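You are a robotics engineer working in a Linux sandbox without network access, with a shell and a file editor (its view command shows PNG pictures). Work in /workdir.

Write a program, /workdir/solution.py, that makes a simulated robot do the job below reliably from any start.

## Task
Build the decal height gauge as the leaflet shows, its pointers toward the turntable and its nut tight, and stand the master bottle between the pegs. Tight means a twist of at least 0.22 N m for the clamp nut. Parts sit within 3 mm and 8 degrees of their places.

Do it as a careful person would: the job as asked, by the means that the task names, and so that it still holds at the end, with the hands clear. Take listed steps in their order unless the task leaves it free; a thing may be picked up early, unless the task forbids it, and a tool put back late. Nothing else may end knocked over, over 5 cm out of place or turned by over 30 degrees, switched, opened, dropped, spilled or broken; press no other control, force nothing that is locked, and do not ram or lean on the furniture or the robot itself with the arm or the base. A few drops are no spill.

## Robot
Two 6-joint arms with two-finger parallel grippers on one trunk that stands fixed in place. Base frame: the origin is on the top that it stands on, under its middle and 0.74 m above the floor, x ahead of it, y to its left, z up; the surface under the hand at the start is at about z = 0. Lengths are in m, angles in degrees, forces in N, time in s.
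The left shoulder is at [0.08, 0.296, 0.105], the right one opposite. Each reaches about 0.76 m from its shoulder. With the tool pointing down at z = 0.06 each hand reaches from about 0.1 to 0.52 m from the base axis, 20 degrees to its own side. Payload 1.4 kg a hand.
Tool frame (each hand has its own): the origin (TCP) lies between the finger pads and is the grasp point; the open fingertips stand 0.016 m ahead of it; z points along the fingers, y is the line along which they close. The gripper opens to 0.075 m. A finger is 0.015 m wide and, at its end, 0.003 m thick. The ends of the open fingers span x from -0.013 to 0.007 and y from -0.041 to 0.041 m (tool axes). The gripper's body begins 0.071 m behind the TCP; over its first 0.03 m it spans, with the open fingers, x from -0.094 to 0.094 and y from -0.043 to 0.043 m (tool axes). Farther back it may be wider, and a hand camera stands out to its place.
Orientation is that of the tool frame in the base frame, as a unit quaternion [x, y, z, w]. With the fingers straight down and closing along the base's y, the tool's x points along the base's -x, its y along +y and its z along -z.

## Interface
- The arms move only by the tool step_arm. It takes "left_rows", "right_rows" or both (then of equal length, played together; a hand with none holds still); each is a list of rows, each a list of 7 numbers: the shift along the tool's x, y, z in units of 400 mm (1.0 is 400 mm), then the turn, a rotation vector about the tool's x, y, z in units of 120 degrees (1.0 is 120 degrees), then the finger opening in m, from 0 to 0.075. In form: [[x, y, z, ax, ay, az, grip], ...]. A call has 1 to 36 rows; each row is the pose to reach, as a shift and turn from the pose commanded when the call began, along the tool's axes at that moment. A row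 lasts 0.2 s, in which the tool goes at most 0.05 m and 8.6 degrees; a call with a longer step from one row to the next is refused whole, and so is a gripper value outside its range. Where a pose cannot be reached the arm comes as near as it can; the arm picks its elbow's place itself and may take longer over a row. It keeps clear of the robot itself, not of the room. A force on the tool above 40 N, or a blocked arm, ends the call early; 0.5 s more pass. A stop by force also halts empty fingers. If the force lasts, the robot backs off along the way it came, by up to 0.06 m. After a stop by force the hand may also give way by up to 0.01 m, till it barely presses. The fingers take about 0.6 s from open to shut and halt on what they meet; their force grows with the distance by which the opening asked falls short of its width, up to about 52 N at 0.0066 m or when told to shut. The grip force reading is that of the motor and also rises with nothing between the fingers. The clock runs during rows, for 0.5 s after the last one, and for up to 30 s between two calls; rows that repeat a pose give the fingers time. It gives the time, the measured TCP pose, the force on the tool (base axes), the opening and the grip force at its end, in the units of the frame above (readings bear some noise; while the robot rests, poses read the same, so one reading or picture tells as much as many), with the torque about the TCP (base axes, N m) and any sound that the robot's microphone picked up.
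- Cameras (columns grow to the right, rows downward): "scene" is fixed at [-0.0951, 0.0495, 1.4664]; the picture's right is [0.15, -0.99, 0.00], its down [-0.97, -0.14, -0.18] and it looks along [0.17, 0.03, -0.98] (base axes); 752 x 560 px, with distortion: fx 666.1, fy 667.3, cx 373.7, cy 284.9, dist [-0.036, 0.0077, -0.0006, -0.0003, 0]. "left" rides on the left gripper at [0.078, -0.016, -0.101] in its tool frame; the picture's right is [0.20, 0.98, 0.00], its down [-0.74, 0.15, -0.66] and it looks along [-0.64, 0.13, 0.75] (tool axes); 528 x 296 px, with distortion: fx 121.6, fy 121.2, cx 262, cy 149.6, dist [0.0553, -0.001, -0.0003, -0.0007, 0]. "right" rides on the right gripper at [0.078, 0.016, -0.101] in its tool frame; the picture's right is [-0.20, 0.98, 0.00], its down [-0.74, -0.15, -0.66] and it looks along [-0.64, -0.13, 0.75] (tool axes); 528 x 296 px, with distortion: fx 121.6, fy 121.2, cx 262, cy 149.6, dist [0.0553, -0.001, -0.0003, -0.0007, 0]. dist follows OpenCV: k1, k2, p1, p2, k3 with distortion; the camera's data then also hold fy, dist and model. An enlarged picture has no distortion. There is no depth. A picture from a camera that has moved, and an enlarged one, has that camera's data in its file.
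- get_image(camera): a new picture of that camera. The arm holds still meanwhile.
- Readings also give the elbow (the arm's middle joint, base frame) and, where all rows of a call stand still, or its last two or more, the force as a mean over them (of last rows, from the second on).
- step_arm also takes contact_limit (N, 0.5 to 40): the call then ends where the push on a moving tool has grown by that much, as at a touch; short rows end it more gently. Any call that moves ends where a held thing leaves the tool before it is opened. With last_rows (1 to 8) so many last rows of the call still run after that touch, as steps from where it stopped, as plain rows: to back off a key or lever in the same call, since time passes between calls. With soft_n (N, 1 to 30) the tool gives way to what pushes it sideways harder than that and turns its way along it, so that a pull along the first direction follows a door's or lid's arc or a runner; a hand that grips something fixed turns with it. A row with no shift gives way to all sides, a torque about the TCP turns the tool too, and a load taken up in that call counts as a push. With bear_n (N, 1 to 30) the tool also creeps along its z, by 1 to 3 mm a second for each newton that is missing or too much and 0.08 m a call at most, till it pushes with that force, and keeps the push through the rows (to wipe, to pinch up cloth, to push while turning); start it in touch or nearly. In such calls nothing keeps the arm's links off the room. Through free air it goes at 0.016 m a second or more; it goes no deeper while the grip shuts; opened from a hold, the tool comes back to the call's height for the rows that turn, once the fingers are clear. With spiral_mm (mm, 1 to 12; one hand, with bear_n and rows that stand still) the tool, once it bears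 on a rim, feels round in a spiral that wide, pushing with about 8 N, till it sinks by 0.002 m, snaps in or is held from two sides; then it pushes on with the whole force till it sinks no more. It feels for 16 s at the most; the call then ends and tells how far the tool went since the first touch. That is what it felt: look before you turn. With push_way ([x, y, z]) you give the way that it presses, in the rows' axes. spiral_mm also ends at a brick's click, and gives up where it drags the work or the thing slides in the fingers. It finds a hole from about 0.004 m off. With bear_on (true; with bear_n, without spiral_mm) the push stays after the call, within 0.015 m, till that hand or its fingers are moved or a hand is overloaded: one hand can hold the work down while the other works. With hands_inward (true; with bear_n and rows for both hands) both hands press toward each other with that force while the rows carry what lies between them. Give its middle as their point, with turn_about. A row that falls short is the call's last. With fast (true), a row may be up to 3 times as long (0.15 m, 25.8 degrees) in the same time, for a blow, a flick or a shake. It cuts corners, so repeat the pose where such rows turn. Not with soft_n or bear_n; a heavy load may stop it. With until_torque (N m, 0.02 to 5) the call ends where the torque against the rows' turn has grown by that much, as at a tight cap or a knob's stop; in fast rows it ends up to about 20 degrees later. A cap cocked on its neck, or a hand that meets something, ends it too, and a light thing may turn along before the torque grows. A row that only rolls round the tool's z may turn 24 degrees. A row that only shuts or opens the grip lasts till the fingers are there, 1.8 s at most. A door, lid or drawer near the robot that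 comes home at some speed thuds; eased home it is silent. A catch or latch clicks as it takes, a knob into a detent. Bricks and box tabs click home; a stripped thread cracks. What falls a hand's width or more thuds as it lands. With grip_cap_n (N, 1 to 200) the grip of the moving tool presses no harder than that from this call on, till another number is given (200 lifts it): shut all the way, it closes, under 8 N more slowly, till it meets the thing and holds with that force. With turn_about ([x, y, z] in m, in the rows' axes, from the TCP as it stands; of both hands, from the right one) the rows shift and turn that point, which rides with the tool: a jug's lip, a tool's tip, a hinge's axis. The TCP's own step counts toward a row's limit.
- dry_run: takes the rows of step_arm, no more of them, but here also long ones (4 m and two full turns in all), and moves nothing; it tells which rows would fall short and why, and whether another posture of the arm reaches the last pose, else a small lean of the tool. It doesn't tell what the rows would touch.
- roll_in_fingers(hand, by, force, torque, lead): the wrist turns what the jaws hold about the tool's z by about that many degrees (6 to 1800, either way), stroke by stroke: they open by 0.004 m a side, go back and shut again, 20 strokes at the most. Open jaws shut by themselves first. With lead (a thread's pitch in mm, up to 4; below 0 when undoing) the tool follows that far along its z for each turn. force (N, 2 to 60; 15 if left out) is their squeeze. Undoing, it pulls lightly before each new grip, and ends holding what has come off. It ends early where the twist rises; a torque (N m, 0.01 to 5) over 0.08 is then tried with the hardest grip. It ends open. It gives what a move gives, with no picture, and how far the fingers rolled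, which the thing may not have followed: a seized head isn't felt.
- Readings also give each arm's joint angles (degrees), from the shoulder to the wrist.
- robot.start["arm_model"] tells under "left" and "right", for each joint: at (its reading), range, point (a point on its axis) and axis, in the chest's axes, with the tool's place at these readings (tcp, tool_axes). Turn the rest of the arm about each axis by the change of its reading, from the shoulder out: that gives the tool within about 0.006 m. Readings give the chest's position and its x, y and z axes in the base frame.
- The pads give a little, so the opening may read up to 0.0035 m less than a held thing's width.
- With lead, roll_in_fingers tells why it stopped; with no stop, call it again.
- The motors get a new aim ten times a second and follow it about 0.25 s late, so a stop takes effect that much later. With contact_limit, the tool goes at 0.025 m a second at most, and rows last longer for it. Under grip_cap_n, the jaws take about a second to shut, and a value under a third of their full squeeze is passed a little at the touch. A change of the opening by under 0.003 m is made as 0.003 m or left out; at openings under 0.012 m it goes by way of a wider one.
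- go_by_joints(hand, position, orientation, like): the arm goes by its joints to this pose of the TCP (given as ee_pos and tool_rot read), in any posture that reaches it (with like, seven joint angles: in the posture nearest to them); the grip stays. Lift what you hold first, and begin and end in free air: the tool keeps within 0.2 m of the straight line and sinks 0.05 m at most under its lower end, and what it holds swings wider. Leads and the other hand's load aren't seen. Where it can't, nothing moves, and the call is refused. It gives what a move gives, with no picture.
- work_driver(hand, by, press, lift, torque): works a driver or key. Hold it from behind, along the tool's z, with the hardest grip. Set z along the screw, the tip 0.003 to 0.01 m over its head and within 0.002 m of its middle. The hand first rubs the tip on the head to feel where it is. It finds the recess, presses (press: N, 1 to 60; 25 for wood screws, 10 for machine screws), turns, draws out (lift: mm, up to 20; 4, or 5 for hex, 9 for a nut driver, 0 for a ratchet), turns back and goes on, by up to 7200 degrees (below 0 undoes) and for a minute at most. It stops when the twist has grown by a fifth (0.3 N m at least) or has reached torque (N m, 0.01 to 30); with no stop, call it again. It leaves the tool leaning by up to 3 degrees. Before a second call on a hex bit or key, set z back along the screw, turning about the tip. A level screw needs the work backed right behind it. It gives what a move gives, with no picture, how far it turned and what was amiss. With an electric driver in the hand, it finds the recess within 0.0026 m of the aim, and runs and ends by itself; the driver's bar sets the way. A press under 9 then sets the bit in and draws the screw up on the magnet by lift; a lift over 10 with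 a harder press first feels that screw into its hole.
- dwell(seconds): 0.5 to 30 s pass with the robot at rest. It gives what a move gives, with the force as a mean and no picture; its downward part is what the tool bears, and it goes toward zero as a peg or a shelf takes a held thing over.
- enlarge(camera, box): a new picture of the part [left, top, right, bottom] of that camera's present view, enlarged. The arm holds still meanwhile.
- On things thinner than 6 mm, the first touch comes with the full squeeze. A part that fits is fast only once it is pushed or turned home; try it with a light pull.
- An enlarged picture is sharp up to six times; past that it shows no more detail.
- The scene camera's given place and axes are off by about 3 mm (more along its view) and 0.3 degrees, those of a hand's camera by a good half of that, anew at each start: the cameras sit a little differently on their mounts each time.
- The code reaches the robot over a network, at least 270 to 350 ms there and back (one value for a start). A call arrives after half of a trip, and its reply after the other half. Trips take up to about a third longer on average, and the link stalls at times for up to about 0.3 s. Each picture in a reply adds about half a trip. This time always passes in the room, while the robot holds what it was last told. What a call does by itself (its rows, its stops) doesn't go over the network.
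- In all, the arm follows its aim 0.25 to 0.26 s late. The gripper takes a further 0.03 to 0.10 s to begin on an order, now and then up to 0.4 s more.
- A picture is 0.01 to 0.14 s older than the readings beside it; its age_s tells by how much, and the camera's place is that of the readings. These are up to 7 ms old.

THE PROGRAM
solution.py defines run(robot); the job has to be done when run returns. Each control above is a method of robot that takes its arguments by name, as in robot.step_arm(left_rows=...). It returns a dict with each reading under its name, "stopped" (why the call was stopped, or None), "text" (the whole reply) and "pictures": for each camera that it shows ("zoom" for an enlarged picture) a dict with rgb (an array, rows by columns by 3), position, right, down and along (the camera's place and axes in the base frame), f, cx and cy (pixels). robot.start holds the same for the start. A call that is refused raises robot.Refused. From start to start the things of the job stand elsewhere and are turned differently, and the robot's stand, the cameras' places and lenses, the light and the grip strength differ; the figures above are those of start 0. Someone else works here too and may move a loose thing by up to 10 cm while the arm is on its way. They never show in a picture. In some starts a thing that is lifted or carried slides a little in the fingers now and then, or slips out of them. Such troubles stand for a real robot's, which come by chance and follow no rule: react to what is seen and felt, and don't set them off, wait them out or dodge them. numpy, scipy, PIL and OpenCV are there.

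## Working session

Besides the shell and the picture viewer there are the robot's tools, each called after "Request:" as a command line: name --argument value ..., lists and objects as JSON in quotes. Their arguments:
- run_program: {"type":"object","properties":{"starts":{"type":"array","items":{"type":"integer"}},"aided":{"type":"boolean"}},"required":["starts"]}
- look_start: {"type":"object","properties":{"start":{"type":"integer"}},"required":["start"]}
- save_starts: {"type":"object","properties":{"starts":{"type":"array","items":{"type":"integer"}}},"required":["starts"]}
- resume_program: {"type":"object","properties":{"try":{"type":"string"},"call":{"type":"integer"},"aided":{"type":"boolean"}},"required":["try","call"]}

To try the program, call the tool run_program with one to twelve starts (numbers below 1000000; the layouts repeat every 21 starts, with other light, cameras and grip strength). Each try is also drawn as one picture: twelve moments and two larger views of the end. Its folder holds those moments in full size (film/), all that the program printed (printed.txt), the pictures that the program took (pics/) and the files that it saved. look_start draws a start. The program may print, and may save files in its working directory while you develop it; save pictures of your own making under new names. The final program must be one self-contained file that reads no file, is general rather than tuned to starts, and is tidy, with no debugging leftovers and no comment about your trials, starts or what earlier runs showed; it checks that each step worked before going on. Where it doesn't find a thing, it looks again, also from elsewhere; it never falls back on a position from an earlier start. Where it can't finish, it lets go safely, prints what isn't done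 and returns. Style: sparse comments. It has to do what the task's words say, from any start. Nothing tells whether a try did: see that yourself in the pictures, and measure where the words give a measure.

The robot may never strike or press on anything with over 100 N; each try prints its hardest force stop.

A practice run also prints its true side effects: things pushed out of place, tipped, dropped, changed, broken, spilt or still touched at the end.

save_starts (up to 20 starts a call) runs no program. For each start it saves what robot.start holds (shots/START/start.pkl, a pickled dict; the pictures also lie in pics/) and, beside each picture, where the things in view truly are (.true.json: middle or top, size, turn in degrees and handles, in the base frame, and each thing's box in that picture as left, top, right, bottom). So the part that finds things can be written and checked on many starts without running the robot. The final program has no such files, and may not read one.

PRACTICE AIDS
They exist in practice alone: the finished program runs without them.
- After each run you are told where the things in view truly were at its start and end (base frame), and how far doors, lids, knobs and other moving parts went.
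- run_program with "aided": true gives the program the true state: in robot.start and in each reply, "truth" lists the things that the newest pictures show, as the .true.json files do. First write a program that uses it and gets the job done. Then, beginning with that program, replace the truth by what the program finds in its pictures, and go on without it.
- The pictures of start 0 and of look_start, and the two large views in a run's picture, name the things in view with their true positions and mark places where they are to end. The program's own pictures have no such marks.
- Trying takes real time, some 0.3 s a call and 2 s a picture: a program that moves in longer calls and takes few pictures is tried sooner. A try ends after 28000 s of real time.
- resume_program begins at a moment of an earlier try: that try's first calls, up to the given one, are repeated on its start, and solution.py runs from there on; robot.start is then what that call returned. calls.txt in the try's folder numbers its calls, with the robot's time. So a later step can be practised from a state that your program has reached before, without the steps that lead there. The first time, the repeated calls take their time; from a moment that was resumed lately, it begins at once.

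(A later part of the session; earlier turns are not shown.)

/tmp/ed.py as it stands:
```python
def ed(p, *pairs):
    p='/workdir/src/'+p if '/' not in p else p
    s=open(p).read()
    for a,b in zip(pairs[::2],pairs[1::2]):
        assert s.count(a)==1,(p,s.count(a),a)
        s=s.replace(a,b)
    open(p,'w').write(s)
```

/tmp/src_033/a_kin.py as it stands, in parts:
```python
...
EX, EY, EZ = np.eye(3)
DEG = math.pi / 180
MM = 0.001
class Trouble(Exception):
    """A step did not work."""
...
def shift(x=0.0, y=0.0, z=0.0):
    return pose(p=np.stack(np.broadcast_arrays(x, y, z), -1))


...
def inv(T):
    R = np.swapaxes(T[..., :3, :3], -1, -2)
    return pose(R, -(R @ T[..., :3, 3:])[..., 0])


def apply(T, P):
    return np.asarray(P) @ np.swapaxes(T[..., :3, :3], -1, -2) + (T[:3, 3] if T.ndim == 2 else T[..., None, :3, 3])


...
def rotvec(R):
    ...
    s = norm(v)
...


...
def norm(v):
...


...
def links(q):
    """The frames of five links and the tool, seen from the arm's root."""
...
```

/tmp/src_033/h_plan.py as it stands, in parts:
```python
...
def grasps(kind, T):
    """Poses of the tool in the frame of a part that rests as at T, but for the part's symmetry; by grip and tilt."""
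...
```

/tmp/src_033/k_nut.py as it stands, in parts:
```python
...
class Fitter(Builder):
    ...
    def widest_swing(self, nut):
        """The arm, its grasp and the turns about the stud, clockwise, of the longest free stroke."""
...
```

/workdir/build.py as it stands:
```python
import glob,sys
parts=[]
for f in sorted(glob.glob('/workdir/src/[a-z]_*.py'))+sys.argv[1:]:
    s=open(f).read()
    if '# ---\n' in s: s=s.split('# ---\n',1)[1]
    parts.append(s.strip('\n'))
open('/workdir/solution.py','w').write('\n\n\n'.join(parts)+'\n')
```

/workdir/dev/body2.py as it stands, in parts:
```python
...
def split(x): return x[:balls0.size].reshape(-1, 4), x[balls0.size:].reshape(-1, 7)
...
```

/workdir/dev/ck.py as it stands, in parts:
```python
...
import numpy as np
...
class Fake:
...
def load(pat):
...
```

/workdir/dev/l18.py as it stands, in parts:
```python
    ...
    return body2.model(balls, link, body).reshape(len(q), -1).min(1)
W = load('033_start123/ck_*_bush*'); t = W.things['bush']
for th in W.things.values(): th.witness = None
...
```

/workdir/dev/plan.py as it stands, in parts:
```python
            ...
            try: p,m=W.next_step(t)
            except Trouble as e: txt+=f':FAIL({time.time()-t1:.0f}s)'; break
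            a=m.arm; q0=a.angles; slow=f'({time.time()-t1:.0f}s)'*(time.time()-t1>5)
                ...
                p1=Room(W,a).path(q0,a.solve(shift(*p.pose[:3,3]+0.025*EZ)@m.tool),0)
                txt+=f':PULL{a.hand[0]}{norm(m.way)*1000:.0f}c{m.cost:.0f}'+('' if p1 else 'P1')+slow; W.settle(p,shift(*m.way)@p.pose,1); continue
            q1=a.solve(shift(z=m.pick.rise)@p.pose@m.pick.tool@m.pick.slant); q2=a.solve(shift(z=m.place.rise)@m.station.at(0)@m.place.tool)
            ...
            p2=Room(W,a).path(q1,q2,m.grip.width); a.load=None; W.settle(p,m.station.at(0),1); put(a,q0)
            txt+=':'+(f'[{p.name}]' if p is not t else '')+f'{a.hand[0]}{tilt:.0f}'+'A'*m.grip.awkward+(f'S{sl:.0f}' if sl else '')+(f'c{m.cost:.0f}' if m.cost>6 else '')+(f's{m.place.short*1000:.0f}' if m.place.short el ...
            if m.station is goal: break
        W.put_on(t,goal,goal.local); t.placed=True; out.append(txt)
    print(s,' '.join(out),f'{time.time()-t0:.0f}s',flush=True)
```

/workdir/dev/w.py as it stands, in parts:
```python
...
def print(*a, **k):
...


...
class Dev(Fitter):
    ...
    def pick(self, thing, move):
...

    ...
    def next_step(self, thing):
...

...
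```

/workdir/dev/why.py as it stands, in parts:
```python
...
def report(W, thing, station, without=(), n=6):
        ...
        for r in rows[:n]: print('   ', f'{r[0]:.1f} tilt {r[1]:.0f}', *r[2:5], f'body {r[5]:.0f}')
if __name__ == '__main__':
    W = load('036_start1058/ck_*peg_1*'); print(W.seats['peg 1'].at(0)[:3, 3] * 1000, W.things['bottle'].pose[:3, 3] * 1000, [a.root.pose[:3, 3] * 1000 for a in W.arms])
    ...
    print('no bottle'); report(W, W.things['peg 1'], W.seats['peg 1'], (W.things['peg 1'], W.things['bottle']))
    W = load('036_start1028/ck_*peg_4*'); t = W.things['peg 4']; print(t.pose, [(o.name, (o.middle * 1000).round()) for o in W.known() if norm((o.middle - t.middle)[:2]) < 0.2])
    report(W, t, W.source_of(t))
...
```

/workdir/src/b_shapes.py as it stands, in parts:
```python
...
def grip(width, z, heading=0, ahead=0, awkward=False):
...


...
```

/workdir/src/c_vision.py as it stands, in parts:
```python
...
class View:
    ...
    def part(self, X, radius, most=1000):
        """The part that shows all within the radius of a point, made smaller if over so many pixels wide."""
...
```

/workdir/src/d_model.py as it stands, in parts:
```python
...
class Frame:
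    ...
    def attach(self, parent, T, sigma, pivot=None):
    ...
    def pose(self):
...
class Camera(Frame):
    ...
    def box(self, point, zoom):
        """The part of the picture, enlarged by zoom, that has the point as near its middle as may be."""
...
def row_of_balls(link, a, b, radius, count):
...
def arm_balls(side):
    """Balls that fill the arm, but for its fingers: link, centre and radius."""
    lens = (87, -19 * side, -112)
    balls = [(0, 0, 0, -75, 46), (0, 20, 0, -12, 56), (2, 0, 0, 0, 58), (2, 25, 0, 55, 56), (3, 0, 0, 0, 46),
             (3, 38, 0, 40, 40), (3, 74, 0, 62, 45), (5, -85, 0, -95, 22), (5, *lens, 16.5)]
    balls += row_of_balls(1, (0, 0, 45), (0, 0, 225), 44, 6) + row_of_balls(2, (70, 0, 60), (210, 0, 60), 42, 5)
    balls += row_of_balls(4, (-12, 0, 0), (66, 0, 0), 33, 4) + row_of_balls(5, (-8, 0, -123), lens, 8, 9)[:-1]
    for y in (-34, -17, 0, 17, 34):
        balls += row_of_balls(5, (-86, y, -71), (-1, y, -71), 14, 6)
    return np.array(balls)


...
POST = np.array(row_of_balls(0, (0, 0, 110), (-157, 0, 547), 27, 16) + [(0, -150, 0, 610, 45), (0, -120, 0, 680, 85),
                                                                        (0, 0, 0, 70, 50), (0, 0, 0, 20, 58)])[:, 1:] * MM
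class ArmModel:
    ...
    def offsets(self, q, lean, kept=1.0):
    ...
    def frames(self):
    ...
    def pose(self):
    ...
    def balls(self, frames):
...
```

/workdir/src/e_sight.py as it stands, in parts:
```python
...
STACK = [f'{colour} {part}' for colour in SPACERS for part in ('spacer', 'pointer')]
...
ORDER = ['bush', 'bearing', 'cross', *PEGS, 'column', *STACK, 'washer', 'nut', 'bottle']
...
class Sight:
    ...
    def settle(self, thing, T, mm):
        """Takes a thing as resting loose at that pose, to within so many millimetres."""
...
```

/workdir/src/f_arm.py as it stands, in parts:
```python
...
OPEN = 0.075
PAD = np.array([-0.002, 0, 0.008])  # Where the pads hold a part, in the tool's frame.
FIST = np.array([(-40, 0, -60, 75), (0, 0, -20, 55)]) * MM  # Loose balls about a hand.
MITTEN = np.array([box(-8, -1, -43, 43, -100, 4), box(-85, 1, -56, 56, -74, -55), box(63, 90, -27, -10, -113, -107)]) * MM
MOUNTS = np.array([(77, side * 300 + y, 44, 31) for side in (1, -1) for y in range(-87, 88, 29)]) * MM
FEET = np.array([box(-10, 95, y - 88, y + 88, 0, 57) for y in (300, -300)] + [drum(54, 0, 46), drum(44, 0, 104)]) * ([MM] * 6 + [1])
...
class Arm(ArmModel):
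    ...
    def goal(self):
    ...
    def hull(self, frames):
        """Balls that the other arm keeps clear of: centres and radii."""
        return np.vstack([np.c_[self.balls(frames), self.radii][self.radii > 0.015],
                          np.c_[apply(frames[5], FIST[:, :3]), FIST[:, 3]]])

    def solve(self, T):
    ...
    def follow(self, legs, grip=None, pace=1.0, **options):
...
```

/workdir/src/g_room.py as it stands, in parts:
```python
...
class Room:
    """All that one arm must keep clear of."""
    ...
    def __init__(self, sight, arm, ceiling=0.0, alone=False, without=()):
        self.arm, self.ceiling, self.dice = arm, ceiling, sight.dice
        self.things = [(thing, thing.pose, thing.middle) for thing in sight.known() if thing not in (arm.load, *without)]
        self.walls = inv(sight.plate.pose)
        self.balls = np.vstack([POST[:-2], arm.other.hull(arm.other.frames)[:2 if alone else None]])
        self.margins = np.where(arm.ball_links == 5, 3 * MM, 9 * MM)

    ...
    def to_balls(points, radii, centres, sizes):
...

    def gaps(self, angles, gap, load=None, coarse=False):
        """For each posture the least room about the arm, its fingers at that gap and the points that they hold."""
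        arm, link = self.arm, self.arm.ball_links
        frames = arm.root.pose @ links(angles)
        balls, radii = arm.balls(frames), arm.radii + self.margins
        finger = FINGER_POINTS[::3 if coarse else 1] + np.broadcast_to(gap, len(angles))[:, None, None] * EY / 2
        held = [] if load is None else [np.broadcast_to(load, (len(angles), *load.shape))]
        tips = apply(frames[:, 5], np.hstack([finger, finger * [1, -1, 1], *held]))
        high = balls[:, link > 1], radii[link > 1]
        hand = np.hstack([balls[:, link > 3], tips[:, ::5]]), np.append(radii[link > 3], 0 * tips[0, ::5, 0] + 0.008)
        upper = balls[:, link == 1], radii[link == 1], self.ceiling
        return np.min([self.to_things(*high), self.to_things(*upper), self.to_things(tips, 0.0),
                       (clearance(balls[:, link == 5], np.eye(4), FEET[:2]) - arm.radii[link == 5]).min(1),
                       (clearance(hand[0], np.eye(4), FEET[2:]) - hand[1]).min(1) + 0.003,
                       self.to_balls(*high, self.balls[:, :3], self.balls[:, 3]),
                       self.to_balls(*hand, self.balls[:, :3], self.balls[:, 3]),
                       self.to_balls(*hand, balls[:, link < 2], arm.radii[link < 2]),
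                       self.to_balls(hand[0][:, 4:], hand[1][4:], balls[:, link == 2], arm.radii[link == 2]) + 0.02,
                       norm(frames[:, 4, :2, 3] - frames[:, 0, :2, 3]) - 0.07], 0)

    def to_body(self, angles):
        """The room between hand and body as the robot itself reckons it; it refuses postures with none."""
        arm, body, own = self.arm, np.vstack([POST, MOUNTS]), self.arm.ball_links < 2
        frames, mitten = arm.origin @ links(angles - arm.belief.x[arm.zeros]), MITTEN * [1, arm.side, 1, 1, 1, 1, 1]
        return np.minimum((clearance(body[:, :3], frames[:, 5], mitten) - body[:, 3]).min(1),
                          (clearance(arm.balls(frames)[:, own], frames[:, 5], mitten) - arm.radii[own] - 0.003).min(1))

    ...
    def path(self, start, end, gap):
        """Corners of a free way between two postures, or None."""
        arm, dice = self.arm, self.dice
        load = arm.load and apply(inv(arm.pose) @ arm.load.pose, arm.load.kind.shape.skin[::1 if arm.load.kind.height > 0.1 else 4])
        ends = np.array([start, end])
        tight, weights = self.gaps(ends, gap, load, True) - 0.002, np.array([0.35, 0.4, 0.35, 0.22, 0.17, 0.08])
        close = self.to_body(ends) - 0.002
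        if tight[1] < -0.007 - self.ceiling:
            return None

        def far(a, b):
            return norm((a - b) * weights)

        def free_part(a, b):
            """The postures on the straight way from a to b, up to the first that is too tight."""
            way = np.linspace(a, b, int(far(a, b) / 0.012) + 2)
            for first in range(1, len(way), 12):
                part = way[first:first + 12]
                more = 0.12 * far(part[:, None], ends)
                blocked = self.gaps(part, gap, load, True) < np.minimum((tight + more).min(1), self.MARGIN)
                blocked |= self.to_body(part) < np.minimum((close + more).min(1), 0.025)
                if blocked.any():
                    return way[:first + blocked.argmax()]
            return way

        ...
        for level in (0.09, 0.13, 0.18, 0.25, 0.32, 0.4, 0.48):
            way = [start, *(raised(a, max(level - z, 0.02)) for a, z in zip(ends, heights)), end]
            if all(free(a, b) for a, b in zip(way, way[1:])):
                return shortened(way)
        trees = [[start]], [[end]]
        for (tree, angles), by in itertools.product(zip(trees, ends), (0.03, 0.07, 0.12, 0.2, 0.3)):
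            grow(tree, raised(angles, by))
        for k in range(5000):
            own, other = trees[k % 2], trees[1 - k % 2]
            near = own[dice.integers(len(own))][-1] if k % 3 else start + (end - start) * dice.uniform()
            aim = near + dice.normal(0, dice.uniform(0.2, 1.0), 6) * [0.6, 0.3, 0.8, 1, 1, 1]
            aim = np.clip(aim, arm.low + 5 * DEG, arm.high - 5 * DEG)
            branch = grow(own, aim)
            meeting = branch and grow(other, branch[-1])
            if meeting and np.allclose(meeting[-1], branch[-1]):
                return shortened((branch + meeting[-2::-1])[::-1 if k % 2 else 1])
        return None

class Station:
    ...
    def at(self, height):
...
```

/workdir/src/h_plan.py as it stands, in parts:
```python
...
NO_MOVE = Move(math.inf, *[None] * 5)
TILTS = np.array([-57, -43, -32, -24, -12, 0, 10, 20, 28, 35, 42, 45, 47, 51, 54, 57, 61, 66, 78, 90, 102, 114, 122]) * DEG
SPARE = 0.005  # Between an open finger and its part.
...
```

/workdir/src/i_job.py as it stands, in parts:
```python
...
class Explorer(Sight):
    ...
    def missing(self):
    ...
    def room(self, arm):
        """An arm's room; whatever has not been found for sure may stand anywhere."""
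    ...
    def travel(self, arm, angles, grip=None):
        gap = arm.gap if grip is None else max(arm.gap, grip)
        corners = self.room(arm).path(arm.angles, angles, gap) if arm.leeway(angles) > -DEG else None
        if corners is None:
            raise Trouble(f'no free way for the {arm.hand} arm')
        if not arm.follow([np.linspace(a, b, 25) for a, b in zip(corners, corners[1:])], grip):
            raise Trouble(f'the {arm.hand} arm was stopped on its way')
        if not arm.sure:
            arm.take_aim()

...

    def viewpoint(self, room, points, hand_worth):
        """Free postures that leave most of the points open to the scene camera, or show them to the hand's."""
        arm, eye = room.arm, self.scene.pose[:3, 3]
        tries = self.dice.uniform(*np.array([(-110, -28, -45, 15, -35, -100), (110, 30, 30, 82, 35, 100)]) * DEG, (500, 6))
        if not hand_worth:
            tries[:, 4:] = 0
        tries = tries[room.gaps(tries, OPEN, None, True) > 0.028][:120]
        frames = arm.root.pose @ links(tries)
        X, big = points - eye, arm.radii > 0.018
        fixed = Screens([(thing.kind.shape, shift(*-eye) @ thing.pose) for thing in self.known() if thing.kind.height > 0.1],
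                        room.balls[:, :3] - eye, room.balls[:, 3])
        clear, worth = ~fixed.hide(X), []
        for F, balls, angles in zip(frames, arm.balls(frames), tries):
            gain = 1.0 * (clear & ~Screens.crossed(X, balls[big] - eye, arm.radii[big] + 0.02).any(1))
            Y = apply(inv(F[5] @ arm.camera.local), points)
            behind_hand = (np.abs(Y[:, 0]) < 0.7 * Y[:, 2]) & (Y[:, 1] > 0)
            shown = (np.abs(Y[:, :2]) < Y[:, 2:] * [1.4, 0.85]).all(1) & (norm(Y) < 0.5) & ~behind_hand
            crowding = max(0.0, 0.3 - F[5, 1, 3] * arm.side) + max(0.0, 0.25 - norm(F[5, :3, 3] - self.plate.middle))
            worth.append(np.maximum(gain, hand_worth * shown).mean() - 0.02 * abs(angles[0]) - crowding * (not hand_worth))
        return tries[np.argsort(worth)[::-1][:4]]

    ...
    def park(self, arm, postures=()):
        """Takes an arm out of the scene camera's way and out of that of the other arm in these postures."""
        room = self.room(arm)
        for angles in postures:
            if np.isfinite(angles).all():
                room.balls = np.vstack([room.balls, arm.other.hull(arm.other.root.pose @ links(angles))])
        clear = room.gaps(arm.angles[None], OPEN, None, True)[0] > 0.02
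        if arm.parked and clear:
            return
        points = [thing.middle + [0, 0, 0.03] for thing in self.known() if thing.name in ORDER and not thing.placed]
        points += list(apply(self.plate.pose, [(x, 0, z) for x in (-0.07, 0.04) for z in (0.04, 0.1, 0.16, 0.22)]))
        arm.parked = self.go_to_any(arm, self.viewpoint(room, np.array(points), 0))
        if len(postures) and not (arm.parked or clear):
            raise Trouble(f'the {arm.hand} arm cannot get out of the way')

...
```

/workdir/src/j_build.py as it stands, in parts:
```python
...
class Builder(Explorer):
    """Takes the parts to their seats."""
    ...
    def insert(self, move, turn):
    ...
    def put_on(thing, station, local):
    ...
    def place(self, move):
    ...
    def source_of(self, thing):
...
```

```bash
cd /workdir; cp -r src /tmp/src_036; python - <<'E'
import sys; sys.path.insert(0,'/tmp')
from ed import ed
ed('d_model.py', """    balls = [(0, 0, 0, -75, 46), (0, 20, 0, -12, 56), (2, 0, 0, 0, 58), (2, 25, 0, 55, 56), (3, 0, 0, 0, 46),
             (3, 38, 0, 40, 40), (3, 74, 0, 62, 45), (5, -85, 0, -95, 22), (5, *lens, 16.5)]
    balls += row_of_balls(1, (0, 0, 45), (0, 0, 225), 44, 6) + row_of_balls(2, (70, 0, 60), (210, 0, 60), 42, 5)
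""", """    balls = [(0, 0, 0, -75, 46), (0, 20, 0, -12, 56)] + row_of_balls(1, (0, 0, 45), (0, 0, 225), 44, 6)
    balls += [(2, 0, 0, 0, 58), (2, 25, 0, 55, 56)] + row_of_balls(2, (70, 0, 60), (210, 0, 60), 42, 5)
    balls += [(3, 0, 0, 0, 46), (3, 38, 0, 40, 40), (3, 74, 0, 62, 45), (5, -85, 0, -95, 22), (5, *lens, 16.5)]
""")
ed('f_arm.py', """FIST = np.array([(-40, 0, -60, 75), (0, 0, -20, 55)]) * MM  # Loose balls about a hand.
MITTEN = np.array([box(-8, -1, -43, 43, -100, 4), box(-85, 1, -56, 56, -74, -55), box(63, 90, -27, -10, -113, -107)]) * MM
""", """# The robot keeps clear of itself by rough shapes: balls under a forearm and about a hand, and boxes for a hand.
KEEL = np.array([(80, 0, 20, 55), (160, 0, 40, 52)]) * MM
FIST = np.array([(-40, 0, -60, 75), (0, 0, -20, 55)]) * MM
MITTEN = np.array([box(-8, -1, -43, 43, -100, 4), box(-85, 1, -56, 56, -74, -55), box(63, 90, -27, -10, -113, -107)]) * MM
""", """        \"\"\"Balls that the other arm keeps clear of: centres and radii.\"\"\"
        return np.vstack([np.c_[self.balls(frames), self.radii][self.radii > 0.015],
                          np.c_[apply(frames[5], FIST[:, :3]), FIST[:, 3]]])
""", """        \"\"\"Balls that the other arm keeps clear of, from the mount to the hand: centres and radii.\"\"\"
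        big = self.radii > 0.015
        centres = np.concatenate([self.balls(frames)[..., big, :], apply(frames[..., 2, :, :], KEEL[:, :3]),
                                  apply(frames[..., 5, :, :], FIST[:, :3])], -2)
        return centres, np.concatenate([self.radii[big], KEEL[:, 3], FIST[:, 3]])
""")
ed('g_room.py', """        self.balls = np.vstack([POST[:-2], arm.other.hull(arm.other.frames)[:2 if alone else None]])
""", """        self.other = np.column_stack(arm.other.hull(arm.other.frames))[:3 if alone else None]
        self.balls = np.vstack([POST[:-2], self.other])
""", """    def gaps(self, angles""", """    def apart(self, frames, balls):
        \"\"\"The room between some balls and the arm above its mount.\"\"\"
        centres, radii = self.arm.hull(frames)
        return self.to_balls(centres[:, 3:-2], radii[3:-2], balls[:, :3], balls[:, 3])

    def gaps(self, angles""", """                       self.to_balls(*high, self.balls[:, :3], self.balls[:, 3]),
                       self.to_balls(*hand, self.balls[:, :3], self.balls[:, 3]),
                       self.to_balls(*hand, balls[:, link < 2], arm.radii[link < 2]),
""", """                       self.to_balls(*high, POST[:-2, :3], POST[:-2, 3]), self.apart(frames, self.other),
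                       self.to_balls(*hand, self.balls[:, :3], self.balls[:, 3]) + 0.003,
                       self.to_balls(*hand, balls[:, link < 2], arm.radii[link < 2]) + 0.008,
""", """                       norm(frames[:, 4, :2, 3] - frames[:, 0, :2, 3]) - 0.07], 0)""",
"""                       # At a straight elbow, or with the wrist over the shoulder, the robot may change its posture.
                       0.25 * (angles[:, 2] + 72 * DEG), norm(frames[:, 4, :2, 3] - frames[:, 0, :2, 3]) - 0.07], 0)""",
"arm, body, own = self.arm, np.vstack([POST, MOUNTS]), self.arm.ball_links < 2", "arm, body, own = self.arm, np.vstack([POST, MOUNTS, self.other]), self.arm.ball_links < 2",
"""                more = 0.12 * far(part[:, None], ends)
""", """                more = widening * far(part[:, None], ends)
""", """        close = self.to_body(ends) - 0.002
""", """        close, widening = self.to_body(ends) - 0.002, 0.12
""", """            own, other = trees[k % 2], trees[1 - k % 2]
""", """            own, other, widening = trees[k % 2], trees[1 - k % 2], 0.12 if k < 2500 else 0.04
""")
ed('i_job.py', """        if not arm.follow([np.linspace(a, b, 25) for a, b in zip(corners, corners[1:])], grip):
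            raise Trouble""", """        legs = [np.linspace(a, b, 25) for a, b in zip(corners, corners[1:])]
        if not arm.follow(legs, grip):
            way = np.vstack(legs)
            off = norm(way - arm.angles)
            if off.min() < 25 * DEG and (arm.holds or not arm.load):
                arm.follow([np.vstack([arm.angles, way[off.argmin()::-1]])])
            raise Trouble""", """    def viewpoint(self, room, points, hand_worth):""", """    def viewpoint(self, room, points, hand_worth, busy=None):""",
""" * DEG, (500, 6))""", """ * DEG, (1000, 6))""",
"""        tries = tries[room.gaps(tries, OPEN, None, True) > 0.028][:120]
""", """        tries = tries[room.gaps(tries, OPEN, None, True) > 0.028]
        if busy is not None and len(tries):
            apart = np.minimum(room.apart(arm.root.pose @ links(tries), busy), 0.08)
            tries = tries[apart > apart.max() - 0.008]
        tries = tries[:120]
""", """        room = self.room(arm)
        for angles in postures:
            if np.isfinite(angles).all():
                room.balls = np.vstack([room.balls, arm.other.hull(arm.other.root.pose @ links(angles))])
        clear = room.gaps(arm.angles[None], OPEN, None, True)[0] > 0.02
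""", """        room, other = self.room(arm), arm.other
        busy = np.vstack([np.column_stack(other.hull(other.root.pose @ links(angles)))
                          for angles in (other.angles, *postures) if np.isfinite(angles).all()])
        clear = min(room.gaps(arm.angles[None], OPEN, None, True)[0], room.apart(arm.frames[None], busy)[0] - 0.02) > 0.02
""", "self.viewpoint(room, np.array(points), 0))", "self.viewpoint(room, np.array(points), 0, busy))")
ed('h_plan.py', """TILTS = np.array([-57, -43,""", """TILTS = np.array([-122, -106, -90, -74, -57, -43,""")
E
grep -n "TILTS" src/*.py
```

```text
src/h_plan.py:10:TILTS = np.array([-122, -106, -90, -74, -57, -43, -32, -24, -12, 0, 10, 20, 28, 35, 42, 45, 47, 51, 54, 57, 61, 66, 78, 90, 102, 114, 122]) * DEG
src/h_plan.py:35:        for tilt in TILTS:
```

```bash
cd /workdir; sed -n 6,75p src/d_model.py; ls -d runs/0{2[4-9],3}*/ck_*_bush.pkl | awk -F'[/_]' '{s=substr($3,6); print s%21, $2"_"$3}' | sort -n | awk '{a[$1]=a[$1]" "$2} END {for (k in a) print k, a[k]}' | sort -n
```

```text
class Belief:
    SIZE = 260

    def __init__(self):
        self.x, self.P, self.used = np.zeros(self.SIZE), np.zeros((self.SIZE, self.SIZE)), 0

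    def add(self, sigma):
        part = slice(self.used, self.used + len(sigma))
        self.used = part.stop
        self.fade(part, sigma, 0)
        return part

    def fade(self, part, sigma, keep):
        self.x[part] *= keep
        self.P[part] *= keep
        self.P[:, part] *= keep
        self.P[part, part] += (1 - keep ** 2) * np.diag(np.square(sigma))

    def loosen(self, part, sigma):
        self.P[part, part] += np.diag(np.square(sigma))

    def update(self, A, C, found):
        """Takes in a fit of the motion A x, whose covariance before it, with noise, was C."""
        PA = self.P @ A.T
        gain = PA @ np.linalg.inv(np.eye(6) + found.information @ C)
        self.x += gain @ found.pull
        self.P -= gain @ found.information @ PA.T
        self.P = (self.P + self.P.T) / 2


class Frame:
    """A pose within a parent frame, with a correction about a pivot along the parent's axes."""

    def __init__(self, belief, parent, T, sigma):
        self.belief, self.part = belief, belief.add(sigma)
        self.attach(parent, T, sigma)

    def attach(self, parent, T, sigma, pivot=None):
        self.parent, self.pivot = parent, pose(p=T[:3, 3] if pivot is None else pivot)
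        self.rest = inv(self.pivot) @ T
        self.belief.fade(self.part, sigma, 0)

    @property
    def local(self):
        return self.pivot @ twist(self.belief.x[self.part]) @ self.rest

    @property
    def pose(self):
        return self.parent.pose @ self.local if self.parent else self.local

    def locate(self):
        T, S = self.parent.locate() if self.parent else (np.eye(4), np.zeros((6, Belief.SIZE)))
        S[:, self.part] = screw(T @ self.pivot @ pose(p=self.belief.x[self.part][:3]))
        return T @ self.local, S


class Thing(Frame):
    def __init__(self, belief, name, kind):
        super().__init__(belief, None, np.eye(4), np.zeros(6))
        self.name, self.kind = name, KINDS[kind]
        self.known = self.placed = False
        self.misses, self.play, self.vague = 0, np.zeros(6), 4 * MM * (name == 'leaflet')
        self.refuted, self.witness = [], None  # Where it proved an illusion; the one place from which it was dimly seen.

    def loosen(self, sigma):
        self.belief.loosen(self.part, sigma)

    @property
    def middle(self):
        return apply(self.pose, self.kind.shape.middle)
0  025_start0 028_start126
1  025_start1 028_start106
2  027_start2 033_start1010 036_start1031
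3  025_start3 027_start3 028_start108
4  028_start109
5  027_start5 036_start1013
6  027_start6 028_start111
7  025_start7 028_start112
8  027_start8 033_start1058 036_start1058
9  028_start114
10  027_start10 033_start1039
11  028_start116 033_start1040 036_start1019
12  028_start117
13  028_start118
14  033_start1043 036_start1022 036_start1043
15  033_start1044
16  033_start1045
17  033_start1004
18  027_start18 028_start123 033_start1047 033_start123 036_start1005 036_start1047 036_start123
19  033_start1048
20  033_start1049 036_start1028 036_start1049
```

```bash
cd /workdir; python build.py dev/w.py; cd dev; cat > plan2.py <<'E'
from ck import *
import time
RUNS = {0: '028_start126', 1: '028_start106', 2: '036_start1031', 3: '028_start108', 4: '028_start109', 5: '036_start1013', 6: '028_start111', 7: '028_start112', 8: '036_start1058',
        9: '028_start114', 10: '033_start1039', 11: '036_start1019', 12: '028_start117', 13: '028_start118', 14: '036_start1022', 15: '033_start1044', 16: '033_start1045', 17: '033_start1004',
        18: '036_start123', 19: '033_start1048', 20: '036_start1028'}
S.LOG = lambda *a: None
def put(a, q): a.q = q - a.offsets(q, 0); a.aim = a.q.copy(); a.lean = a.lean * 0
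def world(s, seed=0):
    W = load(RUNS[s] + '/ck_*_bush*'); dice = np.random.default_rng(seed * 100 + s)
    for th in W.things.values(): th.witness = None
    for a in W.arms:
        if seed: W.belief.x[a.root.part][:3] += dice.normal(0, 1, 3) * [0.005, 0.005, 0.002]
        a.shunned = []
    def travel(a, q, grip=None):
        if W.room(a).path(a.angles, q, a.gap) is None: raise Trouble('no way')
        put(a, q); a.parked = False
    W.travel = travel; W.absent = [t.name for t in W.missing()]; W.missing = lambda: []
    return W
def fit(W, t):
    n = t.name; goal = W.seats[n]; txt = n[:3] if n not in STACK else n[0] + n.split()[1][0]
    for a in W.arms: a.shunned = []
    for k in range(10 if t.known else 0):
        t1 = time.time()
        try: p, m = Builder.next_step(W, t)
        except Trouble as e: return txt + f':FAIL({time.time()-t1:.0f}s)'
        a = m.arm; slow = f'({time.time()-t1:.0f}s)' * (time.time() - t1 > 8)
        postures = [m.angles] if isinstance(m, Pull) else np.linspace(m.pick.angles, m.place.angles, 4)
        try: W.park(a.other, postures)
        except Trouble: txt += ':PARK'
        q0 = a.angles; a.parked = False
        if isinstance(m, Pull):
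            q1 = a.solve(shift(*p.pose[:3, 3] + 0.025 * EZ) @ m.tool); p1 = Room(W, a).path(q0, q1, 0)
            txt += f':PULL{a.hand[0]}{norm(m.way)*1000:.0f}c{m.cost:.0f}' + ('' if p1 else 'P1') + slow
            if p1: W.settle(p, shift(*m.way) @ p.pose, 1); put(a, q1)
            else: a.shunned.append(postures[0])
            continue
        q1 = a.solve(shift(z=m.pick.rise) @ p.pose @ m.pick.tool @ m.pick.slant); q2 = a.solve(shift(z=m.place.rise) @ m.station.at(0) @ m.place.tool)
        tilt = math.acos(np.clip(-(p.pose @ m.pick.tool)[2, 2], -1, 1)) / DEG; sl = norm(rotvec(m.pick.slant[:3, :3])) / DEG; was = p.pose; t1 = time.time()
        p1 = Room(W, a).path(q0, q1, m.pick.opening); put(a, q1); p.attach(a.fingers, inv(m.pick.tool), np.zeros(6)); a.load = p
        p2 = Room(W, a).path(q1, q2, m.grip.width); a.load = None
        bd = Room(W, a).to_body(np.array([m.pick.angles, m.place.angles, q1, q2])).min() * 1000
        txt += ':' + (f'[{p.name}]' if p is not t else '') + f'{a.hand[0]}{tilt:.0f}' + 'A' * m.grip.awkward + (f'S{sl:.0f}' if sl else '') + (f'c{m.cost:.0f}' if m.cost > 6 else '') + (f'B{bd:.0f}' if bd < 5 else '') + ('' if p1 else 'P1') + ('' if p2 else 'P2') + slow + f'<{time.time()-t1:.0f}s>' * (time.time() - t1 > 8)
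        if not (p1 and p2):
            W.settle(p, was, 1); put(a, q0); a.shunned.append(postures[-1 if p1 else 0]); continue
        W.settle(p, m.station.at(0), 1); put(a, q2)
        if m.station is goal: return txt
    return txt + (':FAIL' if t.known else '?')
if __name__ == '__main__':
  for seed in map(int, sys.argv[1].split(',')):
    for s in [int(a) for a in sys.argv[2:]] or range(21):
        W = world(s, seed); out = []; t0 = time.time()
        for n in ORDER:
            t = W.things[n]; goal = W.seats[n]; out.append(fit(W, t))
            W.put_on(t, goal, goal.local); t.placed = True
            if n == 'nut':
                try: out.append('T' + str(len(W.widest_swing(t)[2])))
                except Trouble: out.append('T:FAIL')
        print(s, seed, ' '.join(out), f'{time.time()-t0:.0f}s', flush=True)
E
export OMP_NUM_THREADS=1 PYTHONPATH=.:$PYTHONPATH; (timeout 575 python plan2.py 0 8 18 5 0 1 2 3 4 6 7 > /tmp/p1.txt 2>&1 & timeout 575 python plan2.py 0 20 9 10 11 12 13 14 15 16 17 19 > /tmp/p2.txt 2>&1; wait); cat /tmp/p1.txt /tmp/p2.txt
```

```text
8 0 bus:l12 bea:l12 cro:l12 peg:l0 peg:l0 peg:l0 peg:l0 col:l15c7:r47 ys:l35 yp:r0c7:r47 gs:r47 gp:r47 os:r51 op:r10:r47 ps:l35 pp:r0:r47 was:l35 nut:l35 T19 bot:r90 21s
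18 0 bus:l0 bea:r10P1:l20 cro:l10 peg:l0 peg:l12 peg:l10 peg:l10 col:r28 ys:r28 yp:r35Ac7 gs:r35 gp:r10c6:l47 os:r35 op:r0:l47 ps:r12:r28 pp:r0c6:l47 was:r28 nut:r35 T16 bot:r35 32s
5 0 bus:r10 bea:l10 cro:l10 peg:l32<9s> peg:r10 peg:r10 peg:l10 col:r54 ys:r45 yp:PULLr65c12:l47S28c10 gs:r47 gp:[bottle]l28P2<21s>:[bottle]l28P2<21s>:[bottle]r47:PULLl100c13:l45Ac13:r47 os:l54 op:r12c9:r47 ps:r47 pp:r47Ac13:r47 was:l42 nut:l47 T19 bot:r45 95s
0 0 bus:l10 bea:l10 cro:l10 peg:l10 peg:l10 peg:l10 peg:r54 col:l42 ys:r47 yp:r47 gs:l35 gp:r47 os:l28 op:r47 ps:l35 pp:r47 was:l35 nut:l35 T19 bot:l35 11s
1 0 bus:l20 bea:l10 cro:l10 peg:l10 peg:l10 peg:l10 peg:l10 col:r54 ys:l35 yp:r47c6 gs:l47 gp:r47 os:l35 op:r47 ps:l45 pp:r47 was:l35 nut:l35 T19 bot:l42 10s
2 0 bus:l20 bea:l10 cro:[bottle]l54:PULLl100c12:l45 peg:l35 peg:l45 peg:l51 peg:l28 col:r47 ys:r47 yp:l28Ac7 gs:l35 gp:l28A os:l35 op:l0:r47 ps:l28 pp:r12:r47 was:l28 nut:l28 T21 bot:l42 17s
3 0 bus:l42 bea:l20 cro:l35A peg:l35 peg:l47 peg:l42 peg:l35 col:l28 ys:l35 yp:r42c7 gs:l28 gp:l10c7:r47 os:r54 op:l0:r47 ps:l28 pp:l28A was:l28 nut:l28 T20 bot:l42 15s
4 0 bus:l47 bea:l10 cro:l10 peg:l45 peg:l54 peg:l51 peg:l35 col:l47 ys:r47 yp:l35Ac8 gs:l35 gp:r28c8:r47 os:l47 op:l0:r47 ps:l35 pp:r0:r47 was:l35 nut:l35 T20 bot:l54 16s
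6 0 bus:l10 bea:PULLl100c13:l47 cro:PULLl65c13:l47 peg:l54 peg:l28 peg:l51 peg:l42 col:r47 ys:l35 yp:l35Ac8 gs:l35 gp:l35Ac6 os:l35 op:l0:r47 ps:r47 pp:r47 was:l42 nut:l35 T20 bot:l45 14s
7 0 bus:r20 bea:r10 cro:r10 peg:l20 peg:l35 peg:l35 peg:l20 col:r35 ys:r28 yp:r0c10:r35Ac7 gs:r35 gp:r35Ac6 os:r47 op:r0c7:r35A ps:r35 pp:r35A was:r28 nut:r35 T18 bot:l47 12s
20 0 bus:l20 bea:l45 cro:l28 peg:l47 peg:l54 peg:l42 peg:FAIL(0s) col:l42 ys:l35 yp:l28Ac7 gs:r47 gp:l28Ac6 os:r54 op:l0:r47 ps:l28 pp:l28A was:l28 nut:l28 T20 bot:l45 12s
9 0 bus:l10 bea:l28 cro:l10 peg:l10 peg:l10 peg:l10 peg:l20 col:l35 ys:l28 yp:l35Ac8 gs:r47 gp:r45c6 os:l47 op:r47 ps:l28 pp:r47 was:l28 nut:l28 T19 bot:l35 9s
10 0 bus:l45 bea:[bottle]l51:l47 cro:l35 peg:l42 peg:l35 peg:l61S33c8 peg:l61S33c8 col:l61 ys:l28 yp:l28Ac7 gs:l35 gp:l28A os:l35 op:l28A ps:l42 pp:l28A was:l28 nut:l28 T20 bot:l35 10s
11 0 bus:r42 bea:l28 cro:r10 peg:l20 peg:l28 peg:r28 peg:l28 col:l90Ac6B1 ys:r35 yp:r35Ac7 gs:r35 gp:r35A os:r47 op:r0c7:r35A ps:r35 pp:r35A was:r35 nut:r35 T17 bot:r35 10s
12 0 bus:r10 bea:r10 cro:r10 peg:l20 peg:l28 peg:l35 peg:l28 col:l66 ys:r35 yp:r28Ac8 gs:r35 gp:r35Ac6 os:r47 op:r0c7:r35A ps:r28 pp:r10c7:r35A was:r35 nut:r35 T18 bot:r35 11s
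13 0 bus:l10 bea:l10 cro:l10 peg:l10 peg:l20 peg:l10 peg:l10 col:l35 ys:l35 yp:r47c6 gs:l35 gp:r47 os:l47 op:r47 ps:l28 pp:r47 was:l28 nut:l35 T19 bot:l35 10s
14 0 bus:l10 bea:l35 cro:l10 peg:l10 peg:l20 peg:l20 peg:l20 col:l35 ys:l28 yp:r47c6 gs:l35 gp:r47 os:l47 op:r47 ps:r45 pp:l0c6:r47 was:l28 nut:l28 T19 bot:l35 14s
15 0 bus:l10 bea:l28 cro:l10 peg:l10 peg:l10 peg:l20 peg:l35 col:l35 ys:l28 yp:l0c9:r47c6 gs:r47 gp:r47 os:l47 op:r47 ps:l42 pp:r0c7:r47 was:l28 nut:l28 T19 bot:l35 15s
16 0 bus:l28 bea:l28 cro:r10 peg:l20 peg:l28 peg:r20 peg:l28 col:r28 ys:r35 yp:r28Ac8 gs:r35 gp:r0c9:r35A os:l57 op:r28A ps:r28 pp:r35A was:r28 nut:r35 T17 bot:r35 11s
17 0 bus:l10 bea:l10 cro:l35 peg:l20 peg:l10 peg:l10 peg:l10 col:r61 ys:l47 yp:l35Ac8 gs:l47 gp:r47 os:l35 op:r47 ps:l35 pp:r47 was:l35 nut:l35 T19 bot:l35 10s
19 0 bus:r42 bea:r20 cro:l35 peg:l20 peg:r28 peg:r35 peg:l28 col:r51 ys:r35 yp:r0c10:r35Ac7 gs:r35 gp:r35Ac7 os:r47 op:r0c8:r35A ps:r35 pp:r35A was:r35 nut:r35 T17 bot:r35 14s
```

```bash
cd /workdir/dev; cat > /tmp/q.py <<'E'
from why import *
W = load('036_start1028/ck_*peg_4*'); t = W.things['peg 4']; np.set_printoptions(precision=3); print(t.pose)
tools = grasps(t.kind, t.pose); print([round(k[1]/DEG) for k in tools])
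print(W.source_of(t).depth)
report(W, t, W.source_of(t)); report(W, t, W.source_of(t), (W.things['column'],))
E
OMP_NUM_THREADS=1 PYTHONPATH=.:$PYTHONPATH python /tmp/q.py; grep -n "peg 4" ../runs/036_start1028/log.txt | head -20 | cut -c1-200; sed -n 150,266p ../src/e_sight.py
```

```text
[[ 0.007 -0.413  0.911  0.517]
 [ 0.01   0.911  0.413  0.21 ]
 [-1.     0.006  0.01   0.007]
 [ 0.     0.     0.     1.   ]]
[-43, -32, -24, -12, 0, 10, 20, 28, 35, 42, 45, 47, 51, 54, 57, 61, 66, 78, 90]
0.0
left 0
right 0
left 0
right 0
40:  77  106.9     found peg 4 [517.3 209.5   7. ] up 0.0 score 0.70
47: 124  134.0     see right z2.7 plate 0.61/0.3; peg 4 0.40/0.8  0.6s
52: 153  157.2     see right z2.7 peg 4 sure; plate 0.67/0.4  0.7s
211: 305  536.4 == peg 4
216: 308  536.4 **  no hand can take the peg 4 to its seat
223: 331  549.7     see left z2.7 peg 4 sure; column sure; bottle sure; plate 0.75/0.8  1.0s
225: 331  549.7 **  no hand can take the peg 4 to its seat
232: 354  568.8     see left z2.7 peg 4 sure; column sure; bottle sure; plate 0.73/1.0  0.5s
234: 354  568.8 **  no hand can take the peg 4 to its seat
242: 386  589.1     see right z2.7 peg 4 sure; plate 0.86/0.2  0.4s
244: 386  589.1 **  no hand can take the peg 4 to its seat
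251: 409  615.2     see left z2.7 peg 4 sure; column sure; bottle sure; plate 0.86/0.3  0.6s
253: 409  615.2 **  no hand can take the peg 4 to its seat
260: 432  634.0     see left z2.7 peg 4 sure; column sure; bottle sure; plate 0.88/0.1  0.4s
262: 432  634.0 **  no hand can take the peg 4 to its seat
274: 484  684.1     see left z2.7 peg 4 sure; plate 0.72/1.0  0.7s
276: 484  684.1 **  no hand can take the peg 4 to its seat
283: 507  705.0     see left z2.7 peg 4 sure; column sure; bottle sure; plate 0.83/0.1  0.5s
285: 507  705.0 **  no hand can take the peg 4 to its seat
297: 559  748.8     see left z2.7 peg 4 sure; plate 0.91/0.1  0.4s
            logs = view.logs_at(X[None])[0]
            tints = logs[:, ::2] - logs[:, 1:2]
            alike = norm(tints[::8, None] - tints) < 0.03
            greenish = (tints[::8] < 0.02).all(1) & (logs[::8, 1] > np.percentile(logs[:, 1], 90) - 0.7)
            view.camera.bench = np.median(logs[alike[(alike.sum(1) * greenish).argmax()]], 0)

    def floor_under(self, thing, rest, point):
        """The height at which a thing rests that stands or lies there; the rack has holes for the pegs."""
        for name, height in (('rack', 3 * MM if thing.name in PEGS and rest[2, 2] > 0.9 else 14 * MM), ('plate', 12 * MM)):
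            under = self.things[name]
            if under.known and clearance(point * [1, 1, 0] + [0, 0, MM], under.pose, under.kind.solids) < 0:
                return height
        return 0.0

    def crowded(self, thing, T):
        """Whether the thing would stand within another one."""
        shape = thing.kind.shape
        points = apply(T, shape.middle + 0.8 * (shape.skin - shape.middle))
        return any((clearance(points, other.pose, other.kind.solids) < -MM).mean() > 0.12 for other in self.known()
                   if other is not thing and not other.misses and STORES.get(other.name) is not thing.kind)

    def seeds(self, view, thing, height, screens, near, reach):
        """Places at that height where a patch of the thing's colour shows."""
        size = thing.kind.spot_size
        points = ground(near, (reach + size,) * 2, size / 5, height)
        X = apply(inv(view.camera.pose), points)
        image = likeness(view.logs_at(X) - view.camera.bench, thing.kind.colour) * view.shows(X)
        image = cv2.GaussianBlur(image, (0, 0), 2.8)
        beside = [cv2.warpAffine(image, np.c_[np.eye(2), 11 * turns(2, k * math.pi / 4)[:2, 0]], image.shape[::-1],
                                 borderMode=cv2.BORDER_REPLICATE) for k in range(8)]
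        patches = image - np.sort(beside, 0)[-3]
        peaks = (patches > 0.1) & (patches >= cv2.dilate(patches, np.ones((9, 9))))
        points, X, patches = points[peaks], X[peaks], patches[peaks]
        free = self.on_bench(points, -0.01 - 0.2 * height) & (size * view.f > 7 * norm(X))
        free[free] = ~screens.hide(X[free])
        for other in self.known():
            if other is not thing and other.name in ORDER and not other.misses:
                free &= clearance(points, other.pose, other.kind.solids) > 0
        return points[free][np.argsort(-patches[free])]

    def guesses(self, view, thing, rest, screens, near, reach):
        kind, eye = thing.kind, view.camera.pose
        middle = apply(rest, kind.spot if rest[2, 2] > 0.9 else kind.shape.middle)
        folds = kind.folds if abs(rest[2, 2]) > 0.9 else 1
        corners = apply(rest, kind.shape.a) - middle
        span = norm(corners[:, :2]).max()
        for point in self.seeds(view, thing, middle[2], screens, near, reach)[:12 if folds == 1 else 32]:
            X, slack = apply(inv(eye), point), max(0.6 * kind.spot_size, min(0.6 * span, 0.05))
            part = view.part(X, 1.1 * norm(corners).max() + slack, 400)
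            scale = part.f / norm(X)
            count = math.ceil(min(span * scale * 1.2, 90) / folds) if folds else 1
            tries = []
            for yaw in np.arange(count) / count * 2 * math.pi / max(folds, 1):
                stand = spin(yaw) @ shift(*-middle) @ rest
                score, moved_by = slide_fit(part, kind, inv(eye) @ shift(*point) @ stand, int(slack * scale + 4))
                tries.append((score, yaw, tuple(moved_by), stand))
            for score, yaw, moved_by, stand in sorted(tries, reverse=True)[:3]:
                ray = eye[:3, :3] @ part.rays(part.pixels(X) + moved_by)
                height = middle[2] + self.floor_under(thing, rest, point)
                yield score, shift(*eye[:3, 3] + ray * (height - eye[2, 3]) / ray[2]) @ stand

    def judge(self, view, thing, T, screens, stuck=False):
        """How well a thing at about that pose explains the view, that pose, and its fit."""
        shape, (eye, S) = thing.kind.shape, view.camera.locate()
        middle, skew = apply(T, shape.middle), math.sqrt(np.trace(S[3:] @ self.belief.P @ S[3:].T) / 3)
        C = np.diag(np.square(spread((1, 1, 2), 5) if stuck else spread((3, 3, 0.1), (skew / DEG, skew / DEG, 5))))
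        C[:3, :3] += np.outer(*[skew * (middle - eye[:3, 3])] * 2)
        about = screw(inv(T) @ shift(*middle))
        part = view.part(apply(inv(eye), middle), 1.3 * shape.radius + 0.012, 500)
        found = fit(part, shape, inv(eye) @ T, about @ C @ about.T, screens)
        if found is None or found.share < 0.4 or sum(norm(middle - place) < 0.015 for place in thing.refuted) > 1:
            return Sighting(0.0, T, found)
        fitted = T @ twist(found.motion)
        skin = facing(shape, inv(eye) @ fitted)
        skin = skin[view.shows(skin) & ~screens.hide(skin)]
        if len(skin) < 8 or (self.crowded(thing, fitted) and not stuck) or not self.on_bench(middle, -0.01):
            return Sighting(0.0, T, found)
        colour = likeness(view.logs_at(skin[None]) - view.camera.bench, thing.kind.colour).mean()
        return Sighting(found.score * min(1.0, 0.4 + colour) * min(1.0, 0.45 + 0.65 * found.share) * (colour > 0.25), T, found)

    def search(self, view, thing, rests, near=(0.2, 0), reach=0.85):
        screens = self.screens(view, thing)
        guesses = [guess for rest in rests for guess in self.guesses(view, thing, rest, screens, near, reach)]
        judged = [self.judge(view, thing, T, screens) for score, T in sorted(guesses, key=lambda pair: -pair[0])[:12]]
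        return max(judged, key=lambda sighting: sighting.score, default=Sighting(0.0, None, None))

    def settle(self, thing, T, mm):
        """Takes a thing as resting loose at that pose, to within so many millimetres."""
        tilt = 0.15 if abs(T[2, 2]) > 0.99 else 1.0
        yaw = mm / 2 if thing.kind.folds or abs(T[2, 2]) < 0.9 else 0
        thing.attach(None, T, spread((mm, mm, 0.3 + tilt / 2), (tilt, tilt, yaw)), apply(T, thing.kind.shape.middle))
        thing.known, thing.placed, thing.misses, thing.witness = True, False, 0, None
        thing.play = spread((4, 4, 1), (0, 0, 6 * bool(yaw)))

    def find(self, view, thing, lying, near=(0.2, 0), reach=0.85):
        """Searches a view for a thing and takes it in; tells how clearly it shows."""
        best = self.search(view, thing, thing.kind.rests[:1], near, reach)
        if lying and best.score < 0.6 and thing.kind.rests[1:]:
            other = self.search(view, thing, thing.kind.rests[1:], near, reach)
            best = other if other.score > max(best.score + 0.08, lying) else best
        if thing is self.plate and best.score:
            other = self.judge(view, thing, best.pose @ spin(math.pi), self.screens(view, thing))
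            worse, best = sorted([best, other], key=lambda sighting: sighting.score)
            if best.score < worse.score + 0.06:
                return 0.0
        if best.score < 0.48:
            return 0.0
        self.settle(thing, best.pose, 30)
        self.belief.update(*self.expect(view, thing.kind.shape, *thing.locate()), best.fit)
        for other in self.known() if thing.name in FIXTURES else ():
            if other.name in ORDER and other.parent is None and clearance(other.middle, thing.pose, thing.kind.solids) < 0.01:
                other.known = False
        return best.score


def ground(near, reach, cell, height):
    return np.stack(np.meshgrid(*[c + np.arange(-r, r, cell) for c, r in zip(near, reach)], [height]), -1)[:, :, 0]
```

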